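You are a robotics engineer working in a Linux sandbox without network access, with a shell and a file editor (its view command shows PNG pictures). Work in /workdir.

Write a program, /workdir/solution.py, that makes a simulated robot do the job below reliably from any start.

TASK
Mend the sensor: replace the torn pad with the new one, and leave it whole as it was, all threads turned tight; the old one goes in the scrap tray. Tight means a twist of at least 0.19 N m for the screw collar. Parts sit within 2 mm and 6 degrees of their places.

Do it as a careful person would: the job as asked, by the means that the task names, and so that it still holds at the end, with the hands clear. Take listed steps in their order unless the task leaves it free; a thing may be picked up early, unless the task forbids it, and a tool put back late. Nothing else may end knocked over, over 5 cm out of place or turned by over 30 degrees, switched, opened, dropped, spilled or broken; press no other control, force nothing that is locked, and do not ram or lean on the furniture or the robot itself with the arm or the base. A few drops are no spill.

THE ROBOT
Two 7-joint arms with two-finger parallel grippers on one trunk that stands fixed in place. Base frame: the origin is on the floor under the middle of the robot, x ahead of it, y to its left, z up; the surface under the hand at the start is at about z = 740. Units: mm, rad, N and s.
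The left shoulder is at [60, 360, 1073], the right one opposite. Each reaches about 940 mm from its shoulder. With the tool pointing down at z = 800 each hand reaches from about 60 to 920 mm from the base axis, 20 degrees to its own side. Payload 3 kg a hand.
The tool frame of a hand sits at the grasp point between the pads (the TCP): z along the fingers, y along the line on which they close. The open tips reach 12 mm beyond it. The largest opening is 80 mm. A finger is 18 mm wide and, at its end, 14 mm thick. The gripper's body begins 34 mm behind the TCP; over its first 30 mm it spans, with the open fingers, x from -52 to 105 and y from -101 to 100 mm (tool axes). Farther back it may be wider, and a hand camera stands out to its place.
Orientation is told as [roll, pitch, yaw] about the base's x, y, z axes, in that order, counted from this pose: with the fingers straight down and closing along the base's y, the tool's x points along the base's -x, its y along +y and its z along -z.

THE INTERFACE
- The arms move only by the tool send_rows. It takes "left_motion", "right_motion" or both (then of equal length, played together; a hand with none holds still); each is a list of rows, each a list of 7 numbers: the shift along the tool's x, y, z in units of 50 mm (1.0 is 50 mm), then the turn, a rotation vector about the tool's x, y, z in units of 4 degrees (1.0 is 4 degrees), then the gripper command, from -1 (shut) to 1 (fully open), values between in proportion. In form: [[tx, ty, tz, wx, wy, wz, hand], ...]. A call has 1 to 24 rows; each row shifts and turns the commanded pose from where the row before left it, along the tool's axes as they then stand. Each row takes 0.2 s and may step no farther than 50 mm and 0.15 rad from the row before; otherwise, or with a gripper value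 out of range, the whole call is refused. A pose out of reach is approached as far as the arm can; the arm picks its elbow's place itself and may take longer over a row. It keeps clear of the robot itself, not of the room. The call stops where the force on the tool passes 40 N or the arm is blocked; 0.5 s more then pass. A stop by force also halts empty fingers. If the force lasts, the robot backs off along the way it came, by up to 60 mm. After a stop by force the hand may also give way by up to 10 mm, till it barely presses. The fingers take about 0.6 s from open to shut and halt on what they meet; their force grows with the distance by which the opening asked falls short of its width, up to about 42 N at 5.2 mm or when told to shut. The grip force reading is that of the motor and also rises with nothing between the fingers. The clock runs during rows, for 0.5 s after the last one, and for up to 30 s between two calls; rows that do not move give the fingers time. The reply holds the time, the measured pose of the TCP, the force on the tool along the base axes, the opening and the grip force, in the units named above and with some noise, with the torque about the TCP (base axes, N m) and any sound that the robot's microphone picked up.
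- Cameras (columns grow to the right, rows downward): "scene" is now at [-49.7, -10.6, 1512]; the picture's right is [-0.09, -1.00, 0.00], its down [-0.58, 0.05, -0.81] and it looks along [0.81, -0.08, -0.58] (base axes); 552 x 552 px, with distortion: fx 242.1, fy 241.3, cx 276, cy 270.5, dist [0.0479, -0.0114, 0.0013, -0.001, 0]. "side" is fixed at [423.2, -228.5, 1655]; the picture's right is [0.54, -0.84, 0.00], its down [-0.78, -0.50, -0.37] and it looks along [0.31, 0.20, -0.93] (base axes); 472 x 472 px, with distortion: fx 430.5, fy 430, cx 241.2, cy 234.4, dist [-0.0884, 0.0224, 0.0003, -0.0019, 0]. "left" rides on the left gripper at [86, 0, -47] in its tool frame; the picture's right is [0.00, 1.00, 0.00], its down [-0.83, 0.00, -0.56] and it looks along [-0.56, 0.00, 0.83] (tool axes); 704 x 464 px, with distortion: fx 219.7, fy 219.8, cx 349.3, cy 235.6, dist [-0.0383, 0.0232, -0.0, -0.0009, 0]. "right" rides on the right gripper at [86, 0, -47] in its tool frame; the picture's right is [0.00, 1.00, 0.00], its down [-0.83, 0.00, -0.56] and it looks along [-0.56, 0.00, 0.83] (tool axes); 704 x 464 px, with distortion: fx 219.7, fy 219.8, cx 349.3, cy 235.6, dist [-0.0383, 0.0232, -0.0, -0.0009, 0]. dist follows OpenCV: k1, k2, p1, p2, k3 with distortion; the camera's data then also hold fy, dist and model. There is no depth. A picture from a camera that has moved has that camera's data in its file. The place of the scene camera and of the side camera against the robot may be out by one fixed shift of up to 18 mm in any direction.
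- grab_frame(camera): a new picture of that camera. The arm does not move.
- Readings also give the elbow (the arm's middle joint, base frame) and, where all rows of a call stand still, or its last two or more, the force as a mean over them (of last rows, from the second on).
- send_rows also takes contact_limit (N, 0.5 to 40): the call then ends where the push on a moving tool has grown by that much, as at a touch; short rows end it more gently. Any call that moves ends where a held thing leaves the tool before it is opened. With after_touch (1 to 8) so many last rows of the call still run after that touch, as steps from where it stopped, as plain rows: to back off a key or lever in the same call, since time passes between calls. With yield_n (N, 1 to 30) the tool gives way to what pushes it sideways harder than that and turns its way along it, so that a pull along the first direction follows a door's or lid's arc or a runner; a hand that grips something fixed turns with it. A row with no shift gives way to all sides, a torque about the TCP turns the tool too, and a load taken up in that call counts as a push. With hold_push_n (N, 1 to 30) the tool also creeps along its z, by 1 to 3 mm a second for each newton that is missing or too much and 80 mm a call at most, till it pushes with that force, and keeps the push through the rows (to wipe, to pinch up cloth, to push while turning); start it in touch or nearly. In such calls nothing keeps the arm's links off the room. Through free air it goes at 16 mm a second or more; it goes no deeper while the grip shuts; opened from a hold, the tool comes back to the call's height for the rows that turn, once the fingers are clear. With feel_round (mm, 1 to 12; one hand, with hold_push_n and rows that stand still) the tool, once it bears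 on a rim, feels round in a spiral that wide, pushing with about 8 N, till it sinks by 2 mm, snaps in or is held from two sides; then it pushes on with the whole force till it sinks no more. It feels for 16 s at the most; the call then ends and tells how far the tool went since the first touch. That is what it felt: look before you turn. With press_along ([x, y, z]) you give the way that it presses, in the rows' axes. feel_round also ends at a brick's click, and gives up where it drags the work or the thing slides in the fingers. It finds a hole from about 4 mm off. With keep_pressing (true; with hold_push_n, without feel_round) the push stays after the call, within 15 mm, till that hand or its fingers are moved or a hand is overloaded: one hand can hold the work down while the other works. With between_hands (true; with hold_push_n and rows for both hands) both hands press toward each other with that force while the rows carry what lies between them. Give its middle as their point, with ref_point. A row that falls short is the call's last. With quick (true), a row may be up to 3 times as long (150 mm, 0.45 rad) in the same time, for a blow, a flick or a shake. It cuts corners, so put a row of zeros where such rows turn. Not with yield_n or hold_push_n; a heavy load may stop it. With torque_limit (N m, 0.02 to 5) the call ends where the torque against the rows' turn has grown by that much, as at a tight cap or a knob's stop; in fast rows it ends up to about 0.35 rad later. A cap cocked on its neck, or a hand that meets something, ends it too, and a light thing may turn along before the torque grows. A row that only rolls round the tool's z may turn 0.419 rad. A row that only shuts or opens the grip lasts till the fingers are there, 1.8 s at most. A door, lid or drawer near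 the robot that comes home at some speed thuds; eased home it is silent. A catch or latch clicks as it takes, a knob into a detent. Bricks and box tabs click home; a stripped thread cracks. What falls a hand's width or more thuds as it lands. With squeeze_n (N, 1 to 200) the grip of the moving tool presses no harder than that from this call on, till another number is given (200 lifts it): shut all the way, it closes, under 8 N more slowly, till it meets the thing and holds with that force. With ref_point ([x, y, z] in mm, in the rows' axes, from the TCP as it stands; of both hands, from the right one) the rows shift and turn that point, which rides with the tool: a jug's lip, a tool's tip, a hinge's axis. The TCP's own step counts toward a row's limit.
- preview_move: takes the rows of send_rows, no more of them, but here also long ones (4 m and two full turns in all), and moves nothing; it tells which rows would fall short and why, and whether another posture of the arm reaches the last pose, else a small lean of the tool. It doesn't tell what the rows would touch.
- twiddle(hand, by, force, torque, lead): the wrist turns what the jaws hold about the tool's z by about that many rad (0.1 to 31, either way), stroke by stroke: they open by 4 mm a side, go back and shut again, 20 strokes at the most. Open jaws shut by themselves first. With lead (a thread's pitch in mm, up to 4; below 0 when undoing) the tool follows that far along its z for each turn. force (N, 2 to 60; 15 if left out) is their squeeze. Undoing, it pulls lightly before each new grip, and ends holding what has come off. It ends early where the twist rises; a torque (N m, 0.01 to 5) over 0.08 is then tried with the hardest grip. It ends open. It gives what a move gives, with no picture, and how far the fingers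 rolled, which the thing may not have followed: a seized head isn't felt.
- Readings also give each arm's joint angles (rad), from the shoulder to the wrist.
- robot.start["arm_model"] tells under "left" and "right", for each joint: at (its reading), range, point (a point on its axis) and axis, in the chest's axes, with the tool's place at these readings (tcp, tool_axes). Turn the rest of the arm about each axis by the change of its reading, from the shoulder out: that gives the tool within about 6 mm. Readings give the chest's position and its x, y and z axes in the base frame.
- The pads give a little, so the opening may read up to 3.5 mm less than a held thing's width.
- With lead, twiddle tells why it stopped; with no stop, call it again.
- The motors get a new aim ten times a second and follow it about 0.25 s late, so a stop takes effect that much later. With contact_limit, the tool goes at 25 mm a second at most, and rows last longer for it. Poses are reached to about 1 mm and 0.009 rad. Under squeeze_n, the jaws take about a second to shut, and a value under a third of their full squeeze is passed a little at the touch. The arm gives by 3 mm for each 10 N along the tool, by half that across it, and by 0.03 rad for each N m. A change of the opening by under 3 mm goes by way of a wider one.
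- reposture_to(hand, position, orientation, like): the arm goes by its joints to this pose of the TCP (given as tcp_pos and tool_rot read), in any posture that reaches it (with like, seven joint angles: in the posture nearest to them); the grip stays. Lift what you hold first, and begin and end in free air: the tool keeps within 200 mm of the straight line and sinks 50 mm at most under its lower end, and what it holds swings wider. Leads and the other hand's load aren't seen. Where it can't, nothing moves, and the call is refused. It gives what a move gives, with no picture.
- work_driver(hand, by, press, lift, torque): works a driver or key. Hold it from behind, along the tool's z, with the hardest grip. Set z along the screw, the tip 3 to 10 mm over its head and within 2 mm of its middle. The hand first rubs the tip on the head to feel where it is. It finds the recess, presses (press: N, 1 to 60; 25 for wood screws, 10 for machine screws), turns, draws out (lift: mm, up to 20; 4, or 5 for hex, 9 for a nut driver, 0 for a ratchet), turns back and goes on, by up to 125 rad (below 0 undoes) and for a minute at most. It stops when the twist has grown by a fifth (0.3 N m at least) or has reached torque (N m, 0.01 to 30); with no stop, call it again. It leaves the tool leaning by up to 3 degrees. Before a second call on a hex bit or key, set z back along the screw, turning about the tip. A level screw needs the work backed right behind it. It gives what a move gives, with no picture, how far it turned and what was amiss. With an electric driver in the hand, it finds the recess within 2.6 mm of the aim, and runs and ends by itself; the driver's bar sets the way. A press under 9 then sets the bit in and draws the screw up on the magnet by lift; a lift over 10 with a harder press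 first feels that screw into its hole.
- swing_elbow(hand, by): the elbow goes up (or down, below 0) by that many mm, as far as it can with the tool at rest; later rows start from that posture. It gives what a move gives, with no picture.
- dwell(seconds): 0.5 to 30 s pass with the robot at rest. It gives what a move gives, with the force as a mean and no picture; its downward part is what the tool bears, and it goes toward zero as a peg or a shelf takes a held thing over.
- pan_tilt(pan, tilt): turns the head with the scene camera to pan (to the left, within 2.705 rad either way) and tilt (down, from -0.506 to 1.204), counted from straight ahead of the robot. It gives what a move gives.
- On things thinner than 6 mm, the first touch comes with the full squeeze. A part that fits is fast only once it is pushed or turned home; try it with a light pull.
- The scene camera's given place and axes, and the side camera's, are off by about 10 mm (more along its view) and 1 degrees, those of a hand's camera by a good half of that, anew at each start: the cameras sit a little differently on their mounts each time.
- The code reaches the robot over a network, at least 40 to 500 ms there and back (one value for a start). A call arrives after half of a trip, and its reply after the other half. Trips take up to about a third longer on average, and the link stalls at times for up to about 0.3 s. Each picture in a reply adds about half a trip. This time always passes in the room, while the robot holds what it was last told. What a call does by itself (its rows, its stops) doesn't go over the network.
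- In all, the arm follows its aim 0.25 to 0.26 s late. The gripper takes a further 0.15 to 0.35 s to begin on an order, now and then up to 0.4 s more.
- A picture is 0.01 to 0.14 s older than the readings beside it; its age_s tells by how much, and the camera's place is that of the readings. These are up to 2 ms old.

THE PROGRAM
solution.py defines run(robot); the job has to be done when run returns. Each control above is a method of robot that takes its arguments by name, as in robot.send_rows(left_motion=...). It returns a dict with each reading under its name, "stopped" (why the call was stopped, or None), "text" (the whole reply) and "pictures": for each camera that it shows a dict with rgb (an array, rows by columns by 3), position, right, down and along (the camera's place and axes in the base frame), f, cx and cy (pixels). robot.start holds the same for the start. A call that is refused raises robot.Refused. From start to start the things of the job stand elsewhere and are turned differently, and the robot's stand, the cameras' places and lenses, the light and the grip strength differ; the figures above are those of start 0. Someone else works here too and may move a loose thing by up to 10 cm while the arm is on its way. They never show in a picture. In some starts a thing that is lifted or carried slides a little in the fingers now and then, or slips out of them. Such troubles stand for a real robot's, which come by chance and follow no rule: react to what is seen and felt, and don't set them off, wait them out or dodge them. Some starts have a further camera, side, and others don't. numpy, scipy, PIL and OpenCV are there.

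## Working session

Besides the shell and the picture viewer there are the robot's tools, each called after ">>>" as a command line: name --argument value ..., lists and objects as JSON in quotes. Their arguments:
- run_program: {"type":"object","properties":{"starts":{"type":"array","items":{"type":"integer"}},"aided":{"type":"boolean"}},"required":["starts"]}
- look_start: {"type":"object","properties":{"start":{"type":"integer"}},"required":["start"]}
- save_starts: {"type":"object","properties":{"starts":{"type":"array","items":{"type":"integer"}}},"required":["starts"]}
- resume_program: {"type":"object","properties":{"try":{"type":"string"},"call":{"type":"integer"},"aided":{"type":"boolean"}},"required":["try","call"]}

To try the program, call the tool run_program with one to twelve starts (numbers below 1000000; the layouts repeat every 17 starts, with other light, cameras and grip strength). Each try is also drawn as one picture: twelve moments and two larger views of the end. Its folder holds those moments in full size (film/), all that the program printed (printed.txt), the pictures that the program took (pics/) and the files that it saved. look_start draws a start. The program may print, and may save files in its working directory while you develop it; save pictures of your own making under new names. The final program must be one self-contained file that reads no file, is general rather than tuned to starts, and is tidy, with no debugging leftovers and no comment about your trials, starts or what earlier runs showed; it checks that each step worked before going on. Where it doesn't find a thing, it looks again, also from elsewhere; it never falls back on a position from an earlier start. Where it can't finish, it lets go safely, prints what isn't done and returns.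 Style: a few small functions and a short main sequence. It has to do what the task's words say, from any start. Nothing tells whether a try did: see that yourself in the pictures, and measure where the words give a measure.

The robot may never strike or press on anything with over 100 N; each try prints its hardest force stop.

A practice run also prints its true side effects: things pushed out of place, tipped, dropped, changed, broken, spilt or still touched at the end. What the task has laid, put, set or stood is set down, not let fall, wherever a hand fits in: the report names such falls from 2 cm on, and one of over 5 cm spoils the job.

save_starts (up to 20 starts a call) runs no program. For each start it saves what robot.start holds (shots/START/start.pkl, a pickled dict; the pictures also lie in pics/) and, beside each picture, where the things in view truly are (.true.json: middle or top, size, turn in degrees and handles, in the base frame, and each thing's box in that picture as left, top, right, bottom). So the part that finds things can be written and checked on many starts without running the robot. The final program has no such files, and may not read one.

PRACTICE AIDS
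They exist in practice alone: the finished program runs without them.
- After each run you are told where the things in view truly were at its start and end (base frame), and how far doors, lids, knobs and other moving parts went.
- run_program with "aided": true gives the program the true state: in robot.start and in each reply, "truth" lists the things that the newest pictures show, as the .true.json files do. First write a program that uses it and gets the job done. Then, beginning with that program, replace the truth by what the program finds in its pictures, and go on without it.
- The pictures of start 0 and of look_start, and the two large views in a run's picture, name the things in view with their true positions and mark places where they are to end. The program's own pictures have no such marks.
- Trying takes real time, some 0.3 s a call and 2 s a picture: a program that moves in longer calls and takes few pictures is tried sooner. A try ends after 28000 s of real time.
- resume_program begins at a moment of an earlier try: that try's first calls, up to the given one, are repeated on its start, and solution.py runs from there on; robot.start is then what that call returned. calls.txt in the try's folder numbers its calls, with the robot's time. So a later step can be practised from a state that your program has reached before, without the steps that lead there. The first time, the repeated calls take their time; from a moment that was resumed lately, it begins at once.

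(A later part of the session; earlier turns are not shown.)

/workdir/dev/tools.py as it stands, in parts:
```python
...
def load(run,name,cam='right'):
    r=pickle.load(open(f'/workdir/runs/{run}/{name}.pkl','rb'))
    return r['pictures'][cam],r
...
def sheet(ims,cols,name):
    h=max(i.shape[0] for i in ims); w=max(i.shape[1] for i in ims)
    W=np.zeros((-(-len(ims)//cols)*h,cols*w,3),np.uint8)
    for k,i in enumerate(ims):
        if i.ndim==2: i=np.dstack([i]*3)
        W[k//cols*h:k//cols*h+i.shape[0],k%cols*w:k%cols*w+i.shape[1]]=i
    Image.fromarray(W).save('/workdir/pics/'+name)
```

```bash
cd /workdir && ls -la . dev runs && cat dev/lib0.py && cat dev/v0.py
```

```text
.:
total 40
drwxr-xr-x  7 agent agent 4096 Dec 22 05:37 .
drwxr-xr-x 22 root  root  4096 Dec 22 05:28 ..
drwxr-xr-x  2 agent agent 4096 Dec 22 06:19 dev
-rw-r--r--  1 agent agent  512 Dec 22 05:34 list.py
-rw-r--r--  1 agent agent  567 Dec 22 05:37 mont.py
drwxr-xr-x  2 agent agent 4096 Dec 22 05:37 pics
drwxr-xr-x 23 agent agent 4096 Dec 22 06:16 runs
drwxr-xr-x 19 agent agent 4096 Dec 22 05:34 shots
-rw-r--r--  1 agent agent 3445 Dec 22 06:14 solution.py
drwxr-xr-x  3 agent agent 4096 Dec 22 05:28 start0

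dev:
total 80
drwxr-xr-x 2 agent agent 4096 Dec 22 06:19 .
drwxr-xr-x 7 agent agent 4096 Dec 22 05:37 ..
-rw-r--r-- 1 agent agent  818 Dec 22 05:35 e1.py
-rw-r--r-- 1 agent agent  787 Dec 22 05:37 e2.py
-rw-r--r-- 1 agent agent  221 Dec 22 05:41 e3.py
-rw-r--r-- 1 agent agent 1344 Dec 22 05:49 e4.py
-rw-r--r-- 1 agent agent 1413 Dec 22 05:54 e5.py
-rw-r--r-- 1 agent agent 1368 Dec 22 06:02 e6.py
-rw-r--r-- 1 agent agent 1536 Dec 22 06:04 e7.py
-rw-r--r-- 1 agent agent  421 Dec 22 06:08 e8.py
-rw-r--r-- 1 agent agent  577 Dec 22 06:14 e9.py
-rw-r--r-- 1 agent agent 2868 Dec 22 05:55 lib0.py
-rw-r--r-- 1 agent agent 1517 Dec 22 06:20 mounts.pkl
-rw-r--r-- 1 agent agent  960 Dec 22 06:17 t1.py
-rw-r--r-- 1 agent agent 3032 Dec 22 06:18 t2.py
-rw-r--r-- 1 agent agent 3381 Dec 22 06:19 t3.py
-rw-r--r-- 1 agent agent 1120 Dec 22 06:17 tools.py
-rw-r--r-- 1 agent agent 9388 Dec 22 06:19 v0.py

runs:
total 92
drwxr-xr-x 23 agent agent 4096 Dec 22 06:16 .
drwxr-xr-x  7 agent agent 4096 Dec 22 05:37 ..
drwxr-xr-x  4 agent agent 4096 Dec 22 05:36 002_start0
drwxr-xr-x  4 agent agent 4096 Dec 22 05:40 003_start0
drwxr-xr-x  4 agent agent 4096 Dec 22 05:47 004_start0
drwxr-xr-x  4 agent agent 4096 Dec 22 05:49 005_start0
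drwxr-xr-x  4 agent agent 4096 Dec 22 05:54 006_start0
drwxr-xr-x  4 agent agent 4096 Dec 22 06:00 007_start0
drwxr-xr-x  4 agent agent 4096 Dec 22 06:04 008_start0
drwxr-xr-x  4 agent agent 4096 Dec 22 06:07 009_start0
drwxr-xr-x  4 agent agent 4096 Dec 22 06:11 010_start0
drwxr-xr-x  4 agent agent 4096 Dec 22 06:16 011_start1
drwxr-xr-x  4 agent agent 4096 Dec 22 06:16 011_start12
drwxr-xr-x  4 agent agent 4096 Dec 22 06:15 011_start13
drwxr-xr-x  4 agent agent 4096 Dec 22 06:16 011_start14
drwxr-xr-x  4 agent agent 4096 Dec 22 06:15 011_start15
drwxr-xr-x  4 agent agent 4096 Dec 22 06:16 011_start2
drwxr-xr-x  4 agent agent 4096 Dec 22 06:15 011_start3
drwxr-xr-x  4 agent agent 4096 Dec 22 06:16 011_start4
drwxr-xr-x  4 agent agent 4096 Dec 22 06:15 011_start5
drwxr-xr-x  4 agent agent 4096 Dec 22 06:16 011_start6
drwxr-xr-x  4 agent agent 4096 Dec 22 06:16 011_start7
drwxr-xr-x  4 agent agent 4096 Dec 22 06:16 011_start9
import numpy as np, cv2, time, pickle
from scipy.spatial.transform import Rotation as Rot
DOWN=np.diag([-1.,1.,-1.])
def ori(yaw=0,pitch=0,roll=0): return Rot.from_euler('xyz',[roll,pitch,yaw]).as_matrix()@DOWN
class Arm:
    def __init__(s,robot,side,grip=1.0):
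        s.robot=robot; s.side=side; s.last=robot.start; s.grip=grip
    def get(s,k): return np.array(s.last[f'{s.side}_{k}'])
    @property
    def pos(s): return s.get('tcp_pos')
    @property
    def R(s): return Rot.from_euler('xyz',s.get('tool_rot')).as_matrix()@DOWN
    def report(s,tag):
        l=s.last
        print(tag,'t',l['time_s'],'p',s.get('tcp_pos'),'r',s.get('tool_rot'),'F',s.get('wrist_force'),'T',s.get('wrist_torque'),'w',s.get('grip_width'),'g',s.get('grip_force'),'STOP' if l['stopped'] else '')
        extra=[x for x in l['text'].split('\n') if not x.startswith(('left_','right_','chest','head pan','time_s','right joints','left joints'))]
        if extra: print('     >>',' | '.join(extra))
    def rows(s,rows,tag='rows',**kw):
        s.last=s.robot.send_rows(**{f'{s.side}_motion':[[float(v) for v in r] for r in rows]},**kw); s.report(tag); return s.last
    def call(s,name,**kw):
        s.last=getattr(s.robot,name)(**kw); s.report(name); return s.last
    def move(s,p,R=None,step=40,turn=0.14,still=0,tag='move',**kw):
        p0,R0=s.pos,s.R
        R=R0 if R is None else R
        d=np.array(p,float)-p0; w=Rot.from_matrix(R0.T@R).as_rotvec()
        n=int(max(1,np.ceil(np.linalg.norm(d)/step),np.ceil(np.linalg.norm(w)/turn)))
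        rows=[]
        for i in range(n):
            Ri=R0@Rot.from_rotvec(w*i/n).as_matrix()
            rows.append([*(Ri.T@d/n/50),*(np.degrees(w)/n/4),s.grip])
        rows+=[[0]*6+[s.grip]]*still
        for i in range(0,len(rows),24):
            r=s.rows(rows[i:i+24],tag,**kw)
            if r['stopped']: break
        return r
    def jaws(s,mm,n=3,**kw):
        s.grip=mm/40-1
        return s.rows([[0]*6+[s.grip]]*n,'jaws',**kw)
    def snap(s,name=None,cam=None):
        r=s.robot.grab_frame(camera=cam or s.side)
        if name: pickle.dump(r,open(f'{name}.pkl','wb'))
        return r
def truth(r):
    t=r['truth']
    if isinstance(t,dict): t=t['things']
    return {x['name']:x for x in t}
def show(r):
    for n,t in truth(r).items():
        if n in('screw collar','clamp ring','torn pad','new pad'): print('      *',n,t['centre'],t['yaw'],t['tilt'],t['foot_top_z'])
def settle(a,p,R,tol=0.4,n=4):
    for i in range(n):
        if np.linalg.norm(a.pos-p)<tol: break
        a.move(p,R,tag='settle')
_log=open('log.txt','w',buffering=1)
import builtins
def print(*a): builtins.print(*a,file=_log)
def show(r,names=('screw collar','clamp ring','torn pad','new pad')):
    print('      *',' '.join(f"{n[:6]}{[int(v) for v in t['centre']]}y{t['yaw']:.0f}t{t['tilt']}" for n,t in truth(r).items() if n in names))
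import cv2
import numpy as np
from scipy import ndimage, optimize
from scipy.spatial.transform import Rotation

UP = np.array([0., 0., 1.])


def unit(v):
    return v / np.maximum(np.linalg.norm(v, axis=-1, keepdims=True), 1e-9)


def turned(rotvec):
    return Rotation.from_rotvec(rotvec).as_matrix()


class View:
    """A picture, freed of distortion, with its camera's place (mount: its shift and turn from the given place)."""

    def __init__(self, pic, mount=np.zeros(6)):
        self.f, self.c = np.array([pic['f'], pic.get('fy', pic['f'])]), np.array([pic['cx'], pic['cy']])
        matrix = np.array([[self.f[0], 0, self.c[0]], [0, self.f[1], self.c[1]], [0, 0, 1]])
        rgb = np.asarray(pic['rgb'], np.float32)
        maps = cv2.initUndistortRectifyMap(matrix, np.array(pic.get('dist', np.zeros(5)), float), None, matrix,
                                           rgb.shape[1::-1], cv2.CV_32FC1)
        self.rgb = np.clip(cv2.remap(rgb, *maps, cv2.INTER_CUBIC, borderMode=cv2.BORDER_REPLICATE), 0, 255)
        axes = Rotation.from_matrix(np.array([pic['right'], pic['down'], pic['along']]).T).as_matrix()
        self.given = np.array(pic['position'], float), axes
        self.set_mount(mount)
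        soft = cv2.GaussianBlur(self.rgb, (0, 0), 0.7)
        grey = soft.mean(2, keepdims=True)
        tones = np.dstack([grey, 2 * (soft - grey)])
        level = 32 * (cv2.GaussianBlur(grey, (0, 0), 6)[..., None] + 12)
        self.slope = [cv2.Scharr(tones, -1, 1, 0) / level, cv2.Scharr(tones, -1, 0, 1) / level]

    def set_mount(self, mount):
        eye, axes = self.given
        self.eye, self.axes = eye + axes @ mount[:3], axes @ turned(mount[3:])

    def project(self, points):
        local = (points - self.eye) @ self.axes
        return local[..., :2] / np.maximum(local[..., 2:], 1) * self.f + self.c

    def on_plane(self, pixel, z):
        ray = np.append((np.asarray(pixel) - self.c) / self.f, 1) @ self.axes.T
        return self.eye + ray * (z - self.eye[2]) / min(ray[2], -1e-3)

    def across(self, pixels, normals):
        """How steeply the tones change along the normals (pixels: rows x columns x 2)."""
        gx, gy = (sample(slope, pixels) for slope in self.slope)
        return np.linalg.norm(gx * normals[..., :1] + gy * normals[..., 1:], axis=-1)


def sample(image, pixels):
    return cv2.remap(image, pixels.astype(np.float32), None, cv2.INTER_LINEAR)


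class Shape:
    """A turned part: its profile (radius, height), counter-clockwise, and the corners that always show as edges."""

    def __init__(self, profile, marked):
        self.profile, self.marked = np.array(profile, float), marked
        self.radius, self.height = self.profile.max(0)
        self.solid = np.zeros((int(self.height * 4) + 4, int(self.radius * 4) + 4), np.uint8)
        cv2.fillPoly(self.solid, [np.round(self.profile * 4 + 1).astype(np.int32)], 1)
        self.solid = cv2.erode(self.solid, np.ones((3, 3), np.uint8))

    def outline(self, eye, spacing):
        """Points and tangents of the edges that are seen from eye, all in the part's own frame."""
        far, bearing = np.hypot(*eye[:2]), np.arctan2(eye[1], eye[0])
        sides = np.roll(self.profile, -1, 0) - self.profile
        points, tangents = [], []
        for k, (r, z) in enumerate(self.profile):
            a = np.linspace(0, 2 * np.pi, int(2 * np.pi * r / spacing), endpoint=False)
            facing = [dz * (far * np.cos(a - bearing) - r) - dr * (eye[2] - z) for dr, dz in sides[[k - 1, k]]]
            a = a[(facing[0] * facing[1] < 0) | (k in self.marked)]
            points.append(np.stack([r * np.cos(a), r * np.sin(a), np.full_like(a, z)], 1))
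            tangents.append(np.stack([-np.sin(a), np.cos(a), 0 * a], 1))
            if sides[k, 1] > 5 and far > r:
                heights = z + np.arange(1, sides[k, 1] - 0.5, spacing * np.linalg.norm(eye) / far)
                for a in bearing + np.arccos(r / far) * np.array([-1, 1]):
                    points.append([r * np.cos(a), r * np.sin(a), 0] + heights[:, None] * UP)
                    tangents.append(np.tile(UP, (len(heights), 1)))
        points, tangents = np.vstack(points), np.vstack(tangents)
        rays = points[:, None] + unit(eye - points)[:, None] * np.arange(1, 70, 1.5)[:, None]
        rows = np.clip(np.round(rays[..., 2] * 4 + 1), 0, len(self.solid) - 1).astype(int)
        cols = np.clip(np.round(np.hypot(rays[..., 0], rays[..., 1]) * 4 + 1), 3, self.solid.shape[1] - 1).astype(int)
        seen = ~self.solid[rows, cols].any(1)
        return points[seen], tangents[seen]


def upright_to(axis):
    """The least turn that takes the vertical to axis."""
    cross = np.cross(UP, axis)
    sine = np.linalg.norm(cross)
    return turned((cross / sine if sine > 1e-6 else np.array([1., 0, 0])) * np.arctan2(sine, axis[2]))


def edges(view, shape, foot, axis, spacing=2.0):
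    """A part's seen edges: the points in its own frame, their pixels and their normals in the picture."""
    frame = upright_to(axis)
    points, tangents = shape.outline((view.eye - foot) @ frame, spacing)
    pixels = view.project(points @ frame.T + foot)
    along = unit(view.project((points + 0.1 * tangents) @ frame.T + foot) - pixels)
    return points, pixels, along[:, ::-1] * [1, -1]


def snap_to_edges(view, pixels, normals, reach):
    """The picture's edge next to each pixel, with a weight for how sure it is."""
    steps = np.arange(-reach - 0.5, reach + 0.6, 0.25)
    steep = view.across(pixels[:, None] + normals[:, None] * steps[:, None], normals[:, None])
    steep = ndimage.gaussian_filter1d(steep, 1.5, axis=1, mode='nearest')
    peak = (steep[:, 1:-1] >= steep[:, :-2]) & (steep[:, 1:-1] > steep[:, 2:])
    worth = peak * steep[:, 1:-1] / (steep[:, 1:-1] + 0.03) * np.exp(-0.5 * (steps[1:-1] / reach) ** 2)
    best = worth.argmax(1)
    return pixels + normals * steps[best + 1, None], worth.max(1)


def agreement(view, pixels, normals):
    """From 0 (by chance) to 1: how well the picture's edges run along the given ones."""
    near = pixels[:, None] + normals[:, None] * np.array([-1, 0, 1.])[:, None]
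    across, along = (view.across(near, n[:, None]) ** 2 for n in (normals, normals[:, ::-1] * [1, -1]))
    return float(((across - along).sum(1) / ((across + along).sum(1) + 3 * 0.012 ** 2)).mean())


def adjust(views, shape, pose_of, start, spread, reaches=(4, 2.5, 1.5, 1.5)):
    """Fits parameters, each known to within its spread, till the part's edges lie on those in the views.

    pose_of(parameters) gives the part's foot and axis. Returns the parameters and the agreement."""
    start, spread = np.array(start, float), np.array(spread, float)
    x = np.zeros(len(start))
    for reach in reaches:
        pose = pose_of(start + x * spread)
        matches = []
        for view in views:
            points, pixels, normals = edges(view, shape, *pose)
            matches.append((view, points, normals, *snap_to_edges(view, pixels, normals, reach)))

        def misses(x):
            foot, axis = pose_of(start + x * spread)
            frame = upright_to(axis)
            return np.concatenate([((view.project(points @ frame.T + foot) - found) * normals).sum(1)
                                   for view, points, normals, found, _ in matches])

        sure = np.concatenate([m[4] for m in matches])
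        for _ in range(4):
            miss = misses(x)
            slopes = np.stack([(misses(x + 1e-3 * e) - miss) / 1e-3 for e in np.eye(len(x))], 1)
            weighted = slopes.T * (sure / (1 + (2.5 * miss / reach) ** 2) ** 2)
            x = x - np.linalg.solve(weighted @ slopes + np.eye(len(x)), weighted @ miss + x)
    pose = pose_of(start + x * spread)
    return start + x * spread, np.mean([agreement(view, *edges(view, shape, *pose)[1:]) for view in views])


def candidates(view, shape, axis, near, within, count):
    """The places of a part's foot, at the height of near and within so many mm of it, that suit the edges best."""
    gx, gy = view.slope
    xx, yy, xy = (cv2.GaussianBlur((a * b).sum(2), (0, 0), 0.8) for a, b in ((gx, gx), (gy, gy), (gx, gy)))
    grain = np.dstack([xx - yy, 2 * xy]) / (xx + yy + 0.015 ** 2)[..., None]
    rows, cols = xx.shape
    tile, rim = 20, 200
    windows = np.lib.stride_tricks.sliding_window_view(np.pad(grain, ((rim, rim), (rim, rim), (0, 0))), (tile, tile), (0, 1))
    scores = np.zeros((rows + tile, cols + tile), np.float32)
    for v in range(0, rows, tile):
        for u in range(0, cols, tile):
            foot = view.on_plane((u + tile / 2, v + tile / 2), near[2])
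            scale = np.linalg.norm(foot - view.eye) / view.f[0]
            if np.linalg.norm(foot - near) > within + min(tile * scale, 40) or scale > 5:
                continue
            _, pixels, n = edges(view, shape, foot, axis, max(2.0, 2 * scale))
            corner = np.clip(np.round(pixels - tile / 2).astype(int) + rim, 0, [cols + rim, rows + rim])
            wanted = np.stack([n[:, 0] ** 2 - n[:, 1] ** 2, 2 * n[:, 0] * n[:, 1]], 1) / len(n)
            scores[v:v + tile, u:u + tile] = np.tensordot(wanted, windows[corner[:, 1], corner[:, 0]], 2)
    peaks = np.argwhere((scores == ndimage.maximum_filter(scores, 7)) & (scores > 0.15))
    peaks = sorted(peaks, key=lambda p: -scores[tuple(p)])
    return [(view.on_plane(p[::-1], near[2]),scores[tuple(p)]) for p in peaks[:count]]
```

```bash
cd /workdir && cat dev/t3.py dev/tools.py dev/e9.py mont.py list.py; nproc; free -g
```

```text
import sys; sys.path.insert(0,'/workdir/dev')
from v0 import *; from tools import *
import time
def sensor(g):
    rh,zp,rc,zc,ch,ri=g
    return Shape([(0,zp),(rh,zp),(rh,44.5),(rh-1.2,46),(rc,zc),(rc,79-ch),(rc-ch,79),(ri,79),(ri,75),(14.5,75),(14.5,79),(13.5,81),(11.5,82),(0,82)],[1,4,7])
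def calib(V,S,c,init=None,intr=False):
    if init is None:
        feet=[]
        for v in V:
            v.set_mount(np.zeros(6))
            best=max((adjust([v],S,lambda p:(p,UP),f,[8,8,8],(6,4,2,2)) for dz in (-8,0,8) for f,_ in candidates(v,S,UP,np.array([c[0],c[1],740+dz]),25,1)),key=lambda r:r[1])
            feet.append((best[0]-v.eye)@v.axes)
        def res(p):
            for v in V: v.set_mount(p[2:])
            return np.concatenate([*[(np.array([*p[:2],740])-v.eye)@v.axes-f for v,f in zip(V,feet)],p[2:]/[5,5,5,.01,.01,.01]])
        init=optimize.least_squares(res,[c[0],c[1],0,0,0,0,0,0],x_scale=[1,1,1,1,1,.002,.002,.002]).x
    f0=V[0].f.copy(); c0=V[0].c.copy()
    def pose(p):
        for v in V:
            v.set_mount(p[2:8])
            if intr: v.f=f0*(1+p[8]); v.c=c0+p[9:11]
        return np.array([*p[:2],740]),UP
    fix=0.01 if len(V)==6 else 10
    if fix<1: init[:2]=c[:2]
    return adjust(V,S,pose,list(init)+[0,0,0]*intr,[fix,fix,5,5,5,.01,.01,.01]+[.02,3,3]*intr,(3,2,1.5,1.5))
if __name__=='__main__':
    D=[]
    for run,names in [('002_start0',['a1','a2','a3','a4','a5','c1'])]+[(f'011_start{s}',['v0','c0','c1','c2','c3']) for s in [1,2,3,4,5,6,7,9,12,13,14,15]]:
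        D.append([run,[View(load(run,n)[0]) for n in names],tr(load(run,names[0])[1])['screw collar']['centre'],None])
    g=np.array([30,9,28.8,47,2,18.])
    for it in range(4):
        S=sensor(g); A=[];B=[]
        for d in D:
            d[3],sc=calib(d[1],S,d[2],d[3]); p=d[3]
            foot=np.array([*p[:2],740])
            if it==3: print(d[0],np.round(p[:2]-d[2][:2],2),np.round(p[2:5],1),np.round(np.degrees(p[5:]),2),round(sc,2),[np.round(adjust([v],S,lambda q:(q,UP),foot,[3,3,3],(2,1.5))[0]-foot,1).tolist() for v in d[1]])
            for v in d[1]:
                pts,pix,nrm=edges(v,S,foot,UP); f,w=snap_to_edges(v,pix,nrm,2)
                rad=unit(pts*[1,1,0]); 
                jr=((v.project(pts+foot+rad*.1)-pix)*nrm).sum(1)*10; jz=((v.project(pts+foot+UP*.1)-pix)*nrm).sum(1)*10
                A.append(np.c_[np.hypot(pts[:,0],pts[:,1]),pts[:,2],jr,jz,((f-pix)*nrm).sum(1),w])
        A=np.vstack(A); out={}
        for k,(r,z) in enumerate(S.profile):
            m=(abs(A[:,0]-r)<.01)&(abs(A[:,1]-z)<.005)
            if m.sum()>20:
                a=A[m]; w=a[:,5]/(1+a[:,4]**2); J=a[:,2:4]
                out[k]=np.linalg.solve((J.T*w)@J+np.eye(2)*5,(J.T*w)@a[:,4])
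                if it==3: print('  corner',k,r,z,m.sum(),np.round(out[k],2),'rms',np.round(np.sqrt((w*a[:,4]**2).sum()/w.sum()),2))
        for nm,m in [('housing wall',(A[:,1]>g[1]+.5)&(A[:,1]<44)),('collar wall',(A[:,1]>g[3]+.5)&(A[:,1]<76.5)&(A[:,0]>20))]:
            a=A[m]; w=a[:,5]/(1+a[:,4]**2); out[nm]=(w*a[:,2]*a[:,4]).sum()/(w*a[:,2]**2).sum()
        g[0]+=out['housing wall']; g[1]+=out[1][1]; g[3]+=out[4][1]; g[5]+=out[7][0]; g[2]+=out['collar wall']; print(np.round(g,2))
    pickle.dump({d[0]:d[3] for d in D},open('dev/mounts.pkl','wb'))
    for d in D:
        p,sc=calib(d[1],S,d[2],d[3],True); print(d[0],np.round(p[:2]-d[2][:2],2),np.round(p[8:],3))
import pickle,glob,json,cv2,numpy as np
from PIL import Image
def load(run,name,cam='right'):
    r=pickle.load(open(f'/workdir/runs/{run}/{name}.pkl','rb'))
    return r['pictures'][cam],r
def tr(r): return {x['name']:x for x in r['truth']}
def overlay(view,pix,size=110,sc=4,text='',centre=None):
    c=pix.mean(0) if centre is None else centre
    M=np.array([[sc,0,-(c[0]-size/2)*sc],[0,sc,-(c[1]-size/2)*sc]],float)
    im=cv2.warpAffine(view.rgb,M,(int(size*sc),int(size*sc)),flags=cv2.INTER_CUBIC)
    im=np.clip(im*170/np.percentile(im,90),0,255).astype(np.uint8)
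    for p in pix:
        q=M[:,:2]@p+M[:,2]; cv2.circle(im,(int(round(q[0])),int(round(q[1]))),1,(0,255,0),-1)
    cv2.putText(im,text,(4,14),cv2.FONT_HERSHEY_SIMPLEX,0.45,(255,255,0),1)
    return im
def sheet(ims,cols,name):
    h=max(i.shape[0] for i in ims); w=max(i.shape[1] for i in ims)
    W=np.zeros((-(-len(ims)//cols)*h,cols*w,3),np.uint8)
    for k,i in enumerate(ims):
        if i.ndim==2: i=np.dstack([i]*3)
        W[k//cols*h:k//cols*h+i.shape[0],k%cols*w:k%cols*w+i.shape[1]]=i
    Image.fromarray(W).save('/workdir/pics/'+name)
def run(robot):
    T=truth(robot.start)
    a=Arm(robot,'right'); b=Arm(robot,'left')
    c=np.array(T['screw collar']['centre'][:2]); n=np.array(T['new pad']['centre'][:2]); t=np.array(T['scrap tray']['centre'][:2])
    b.move([450,380,1050],ori()); 
    a.last=b.last
    a.move([c[0]-60,c[1]-80,1000],ori()); a.snap('v0')
    a.move([c[0]+20,c[1],920],ori()); a.snap('c0')
    a.move([c[0],c[1],845],ori(1.3)); a.snap('c1')
    a.move([c[0],c[1],845],ori(0)); a.snap('c2')
    a.move([c[0],c[1],845],ori(-1.3)); a.snap('c3')
    a.move([n[0],n[1],860],ori()); a.snap('n0')
import sys
from PIL import Image, ImageDraw
# usage: mont.py out cols scale x0 y0 x1 y1 files...
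out=sys.argv[1]; cols=int(sys.argv[2]); sc=float(sys.argv[3]); box=tuple(map(int,sys.argv[4:8])); fs=sys.argv[8:]
w=int((box[2]-box[0])*sc); h=int((box[3]-box[1])*sc)
W=Image.new('RGB',(cols*w,-(-len(fs)//cols)*h))
for i,f in enumerate(fs):
    im=Image.open(f).convert('RGB').crop(box).resize((w,h),Image.LANCZOS)
    ImageDraw.Draw(im).text((3,3),f.replace('runs/','').replace('pics/',''),fill=(255,255,0))
    W.paste(im,((i%cols)*w,(i//cols)*h))
W.save('pics/'+out)
import json,pickle,glob,sys
for s in map(int,sys.argv[1:]):
    d=pickle.load(open(f'shots/{s}/start.pkl','rb'))
    T={}
    for f in glob.glob(f'shots/{s}/pics/*.true.json'):
        for t in json.load(open(f))['things']: T[t['name']]=t
    print(s,list(d['pictures']),d['left_tcp_pos'],d['right_tcp_pos'],d['left_tool_rot'],d['right_tool_rot'],d['head pan, tilt'],d['chest position'])
    for n in sorted(T):
        t=T[n]; print('    ',n,t.get('centre',t.get('top')),t['size'],t['yaw'],t.get('foot_top_z'))
2
               total        used        free      shared  buff/cache   available
Mem:               3           0           3           0           0           3
Swap:              0           0           0
```

```bash
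cd /workdir && for r in 002_start0 006_start0 007_start0 008_start0 009_start0; do echo $r; ls runs/$r | tr '\n' ' '; echo; ls runs/$r/pics | tr '\n' ' '; echo; done; cat dev/e5.py dev/e6.py dev/e7.py; python3 list.py 0 6
```

```text
002_start0
a1.pkl a2.pkl a3.pkl a4.pkl a5.pkl b1.pkl b2.pkl b3.pkl b4.pkl c1.pkl calls.txt film film.png pics printed.txt solution.py 
000_left.json 000_left.png 000_right.json 000_right.png 000_scene.json 000_scene.png 000_side.json 000_side.png 002_right.json 002_right.png 004_right.json 004_right.png 007_right.json 007_right.png 009_right.json 009_right.png 012_right.json 012_right.png 014_right.json 014_right.png 016_right.json 016_right.png 019_right.json 019_right.png 021_right.json 021_right.png 025_right.json 025_right.png 
006_start0
calls.txt film film.png pics printed.txt solution.py up.pkl up2.pkl 
000_left.json 000_left.png 000_right.json 000_right.png 000_scene.json 000_scene.png 000_side.json 000_side.png 002_right.json 002_right.png 057_right.json 057_right.png 060_right.json 060_right.png 
007_start0
calls.txt film film.png log.txt pics printed.txt r1.pkl r2.pkl s1.pkl s10.pkl s11.pkl s2.pkl s3.pkl s4.pkl s5.pkl s6.pkl s7.pkl s8.pkl s9.pkl solution.py 
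061_right.json 061_right.png 070_right.json 070_right.png 078_right.json 078_right.png 080_right.json 080_right.png 083_right.json 083_right.png 089_right.json 089_right.png 091_right.json 091_right.png 094_right.json 094_right.png 099_right.json 099_right.png 102_right.json 102_right.png 104_right.json 104_right.png 106_right.json 106_right.png 109_right.json 109_right.png 111_right.json 111_right.png 
008_start0
calls.txt film film.png log.txt n1.pkl o1.pkl p1.pkl p2.pkl p3.pkl p4.pkl p5.pkl pics printed.txt solution.py t1.pkl t2.pkl t3.pkl 
106_right.json 106_right.png 111_right.json 111_right.png 115_right.json 115_right.png 118_right.json 118_right.png 122_right.json 122_right.png 130_right.json 130_right.png 133_right.json 133_right.png 139_right.json 139_right.png 141_right.json 141_right.png 144_right.json 144_right.png 
009_start0
calls.txt film film.png k0.pkl k1.pkl k2.pkl k3.pkl k4.pkl k5.pkl log.txt pics printed.txt q0.pkl q1.pkl q2.pkl q3.pkl q4.pkl solution.py 
145_right.json 145_right.png 148_right.json 148_right.png 150_right.json 150_right.png 153_right.json 153_right.png 159_right.json 159_right.png 164_right.json 164_right.png 166_right.json 166_right.png 168_right.json 168_right.png 174_right.json 174_right.png 180_right.json 180_right.png 183_right.json 183_right.png 211_right.json 211_right.png 
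def views(a,c,name,z=850):
    a.move([c[0]+30,c[1],z],ori()); a.snap(name+'1')
def run(robot):
    a=Arm(robot,'right',-1)
    c=np.array([720,-150.]); n=np.array([783,-282.])
    a.move([600,-80,860],ori())
    a.move([600,-80,768],ori())
    a.rows([[0,0,2/50,0,0,0,-1]]*8,'down',contact_limit=4); show(a.last)
    a.jaws(80,1)
    a.move([600,-80,850],ori())
    a.move([c[0]+40,c[1],850],ori()); a.snap('s1')
    a.move([c[0],c[1],845],ori())
    a.jaws(60,1)
    a.move([c[0],c[1],816],ori(),step=15); settle(a,[c[0],c[1],816],ori(),0.7,2); show(a.snap('s2'))
    a.jaws(0,1,squeeze_n=15); show(a.snap('s3'))
    a.rows([[0,0,-2/50,0,0,0,-1]]*12,'pull',contact_limit=8); show(a.snap('s4'))
    a.move([c[0],c[1],860],ori())
    a.move([610,-190,860],ori())
    a.move([610,-190,758],ori())
    a.rows([[0,0,2/50,0,0,0,-1]]*8,'down',contact_limit=4); show(a.snap('r1'))
    a.jaws(60,1); show(a.snap('r2'))
    a.move([610,-190,850],ori())
    a.move([c[0]+40,c[1],850],ori()); a.snap('s5')
    a.move([c[0],c[1],845],ori())
    a.move([c[0],c[1],816],ori(),step=15); settle(a,[c[0],c[1],816],ori(),0.7,2); show(a.snap('s6'))
    a.jaws(0,1,squeeze_n=10); show(a.snap('s7'))
    a.rows([[0,0,-2/50,0,0,0,-1]]*12,'pull',contact_limit=8); show(a.snap('s8'))
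    a.move([c[0]+40,c[1],850],ori()); a.snap('s9')
    a.move([c[0]+75,c[1],860],ori()); a.snap('s10')
    a.move([c[0],c[1],860],ori()); a.snap('s11')
def down(a,mm,step=1.5,lim=4,tag='down'):
    n=int(np.ceil(mm/step)); a.rows([[0,0,mm/n/50,0,0,0,a.grip]]*n,tag,contact_limit=lim); show(a.last)
def run(robot):
    a=Arm(robot,'right',60/40-1)
    c=np.array([720,-150.]); n=np.array([783,-282.])
    a.move([c[0],c[1],840],ori()); a.jaws(43,1)
    settle(a,[c[0],c[1],840],ori(),0.7,1)
    a.move([c[0],c[1],821],ori()); settle(a,[c[0],c[1],821],ori(),0.7,2)
    down(a,20,1,3,'neck'); a.snap('n1')
    zn=a.pos[2]
    a.rows([[0,0,-1.5/50,0,0,0,a.grip]])
    a.jaws(0,1,squeeze_n=20); zg=a.pos[2]-792
    a.rows([[0,0,-3/50,0,0,0,-1]]*10,'pull',contact_limit=8); show(a.snap('o1'))
    a.move([c[0],c[1],850],ori())
    a.move([690,115,850],ori()); show(a.snap('t1'))
    a.move([690,115,744+zg+6],ori()); down(a,12); show(a.snap('t2'))
    a.jaws(52,1); a.move([690,115,850],ori()); show(a.snap('t3'))
    a.move([n[0],n[1],850],ori()); a.jaws(60,1)
    a.move([n[0],n[1],740+zg],ori(),step=25); settle(a,[n[0],n[1],740+zg],ori(),0.7,2)
    a.jaws(0,1,squeeze_n=20); show(a.snap('p1'))
    a.move([n[0],n[1],840],ori()); a.move([c[0],c[1],840],ori()); show(a.snap('p2'))
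    a.move([c[0]+1.5,c[1],792+zg+10],ori()); settle(a,[c[0]+1.5,c[1],792+zg+10],ori(),0.5,3); show(a.snap('p3'))
    down(a,14,1,4,'insert'); a.snap('p4')
    a.jaws(52,1); show(a.last)
    a.move([c[0]+20,c[1],850],ori()); show(a.snap('p5'))
def down(a,mm,step=1.5,lim=4,tag='down'):
    n=int(np.ceil(mm/step)); a.rows([[0,0,mm/n/50,0,0,0,a.grip]]*n,tag,contact_limit=lim); show(a.last)
def run(robot):
    a=Arm(robot,'right',60/40-1)
    c=np.array([720,-150.]); r=np.array([611,-188.]); k=np.array([599,-80.])
    a.move([*r,850],ori()); a.snap('q0'); a.move([*r,790],ori()); a.snap('q1')
    a.move([*r,754],ori(),step=20); settle(a,[*r,754],ori(),0.7,2)
    a.jaws(0,1,squeeze_n=20); zg=a.pos[2]-740; show(a.snap('q2'))
    a.move([*r,850],ori()); a.move([*c,850],ori()); 
    a.move([*c,826+zg],ori()); settle(a,[*c,826+zg],ori(),0.7,2); show(a.snap('q3'))
    down(a,24,1.5,4); a.jaws(60,1); show(a.last)
    a.move([c[0]+20,c[1],850],ori()); show(a.snap('q4'))
    a.grip=1
    a.move([*k,850],ori()); a.snap('k0'); a.move([*k,800],ori()); a.snap('k1')
    a.move([*k,760],ori(),step=20); settle(a,[*k,760],ori(),0.7,2)
    a.jaws(0,1,squeeze_n=20); zg=a.pos[2]-740; show(a.snap('k2'))
    a.move([*k,860],ori()); a.move([*c,860],ori(1.57)); 
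    a.move([*c,826+zg],ori(1.57)); settle(a,[*c,826+zg],ori(1.57),0.7,2); show(a.snap('k3'))
    down(a,42,2,4); a.snap('k4')
    a.rows([[0,0,0.5/50,0,0,0,-1]],'push')
    for i in range(5):
        a.rows([[0,0,0.75/9/50,0,0,20/4,-1]]*9+[[0]*6+[-1]]*2,'turn',torque_limit=0.2); show(a.last)
        if a.last['stopped']: break
        z=a.pos[2]
        a.jaws(70,1); show(a.last)
        a.rows([[0,0,0,0,0,-20/4,a.grip]]*9,'back')
        settle(a,[*c,z],ori(1.57),0.7,1)
        a.jaws(0,1,squeeze_n=20)
    a.snap('k5')
0 ['scene', 'right', 'left', 'side'] [581.8, 195.0, 1056.7] [540.8, -368.2, 1024.4] [0.0, 0.0, 0.0] [0.0, 0.0, 0.0] [-0.093, 0.618] [-0.1, -0.1, 1072.9]
     clamp ring [720.0, -150.0, 810.0] [45.0, 45.0, 9.0] -90.0 [806.0, 815.0]
     cradle bracket [480.0, -210.0, 760.0] [50.0, 40.0, 40.0] 91.0 [740.0, 780.0]
     new pad [783.0, -282.0, 755.0] [38.0, 38.0, 30.0] 145.0 [740.0, 770.0]
     scrap [698.0, 128.0, 744.0] [134.0, 104.0] -62.0 None
     scrap tray [698.0, 128.0, 754.0] [140.0, 110.0, 28.0] -62.0 [740.0, 768.0]
     screw collar [720.0, -150.0, 802.0] [58.0, 58.0, 33.0] -90.0 [786.0, 819.0]
     spares dish [592.0, -343.0, 747.0] [100.0, 100.0, 14.0] -81.0 [740.0, 754.0]
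     torn pad [720.0, -150.0, 807.0] [38.0, 38.0, 30.0] -90.0 [792.0, 822.0]
6 ['scene', 'right', 'left', 'side'] [642.2, 240.0, 1058.9] [549.4, -172.3, 1097.2] [0.0, 0.0, 0.0] [0.0, 0.0, 0.0] [0.22, 0.778] [0.1, 0.1, 1073.0]
     clamp ring [720.0, 0.0, 810.0] [45.0, 45.0, 9.0] -90.0 [806.0, 815.0]
     cradle bracket [480.0, -60.0, 760.0] [50.0, 40.0, 40.0] 91.0 [740.0, 780.0]
     new pad [791.0, -60.0, 755.0] [38.0, 38.0, 30.0] -16.0 [740.0, 770.0]
     scrap [655.0, 165.0, 744.0] [134.0, 104.0] -104.0 None
     scrap tray [655.0, 165.0, 754.0] [140.0, 110.0, 28.0] -104.0 [740.0, 768.0]
     screw collar [720.0, 0.0, 802.0] [58.0, 58.0, 33.0] -90.0 [786.0, 819.0]
     spares dish [615.0, -193.0, 747.0] [100.0, 100.0, 14.0] -70.0 [740.0, 754.0]
     torn pad [720.0, 0.0, 807.0] [38.0, 38.0, 30.0] -90.0 [792.0, 822.0]
     touch sensor leaflet [975.0, 54.0, 873.0] [420.0, 193.0, 265.0] -80.0 [740.0, 1005.0]
```

View /workdir/start0/pics/000_scene.png

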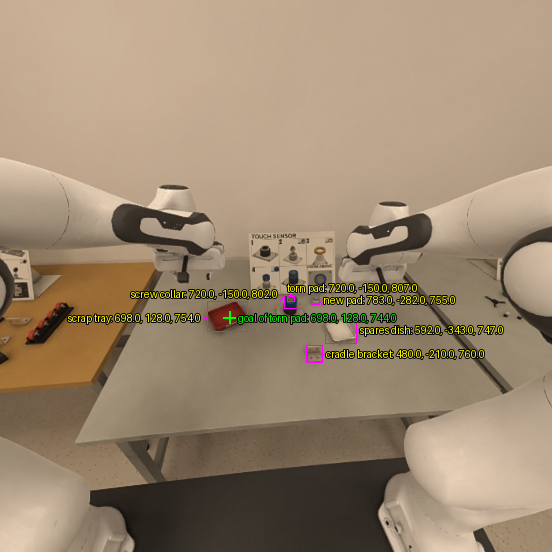

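```bash
cd /workdir && python3 - <<'E'
import sys; sys.path.insert(0,'dev')
from tools import *
L=[('007_start0',n) for n in ['s1','s2','s3','s4','r1','r2','s5','s9','s10']]+[('008_start0',n) for n in ['o1','t1','t3','p1','p2','p3','p5']]+[('009_start0',n) for n in ['q0','q1','q2','q3','q4','k0','k1','k3']]
ims=[]
for r,n in L:
    p,rep=load(r,n); im=np.ascontiguousarray(p['rgb'][70:370,200:500]); cv2.putText(im,n+' z%.0f'%rep['right_tcp_pos'][2],(4,14),cv2.FONT_HERSHEY_SIMPLEX,0.5,(255,255,0),1); ims.append(im)
sheet(ims,6,'m1.png')
E
```

```text
Traceback (most recent call last):
  File "<stdin>", line 6, in <module>
KeyError: 'right_tcp_pos'
```

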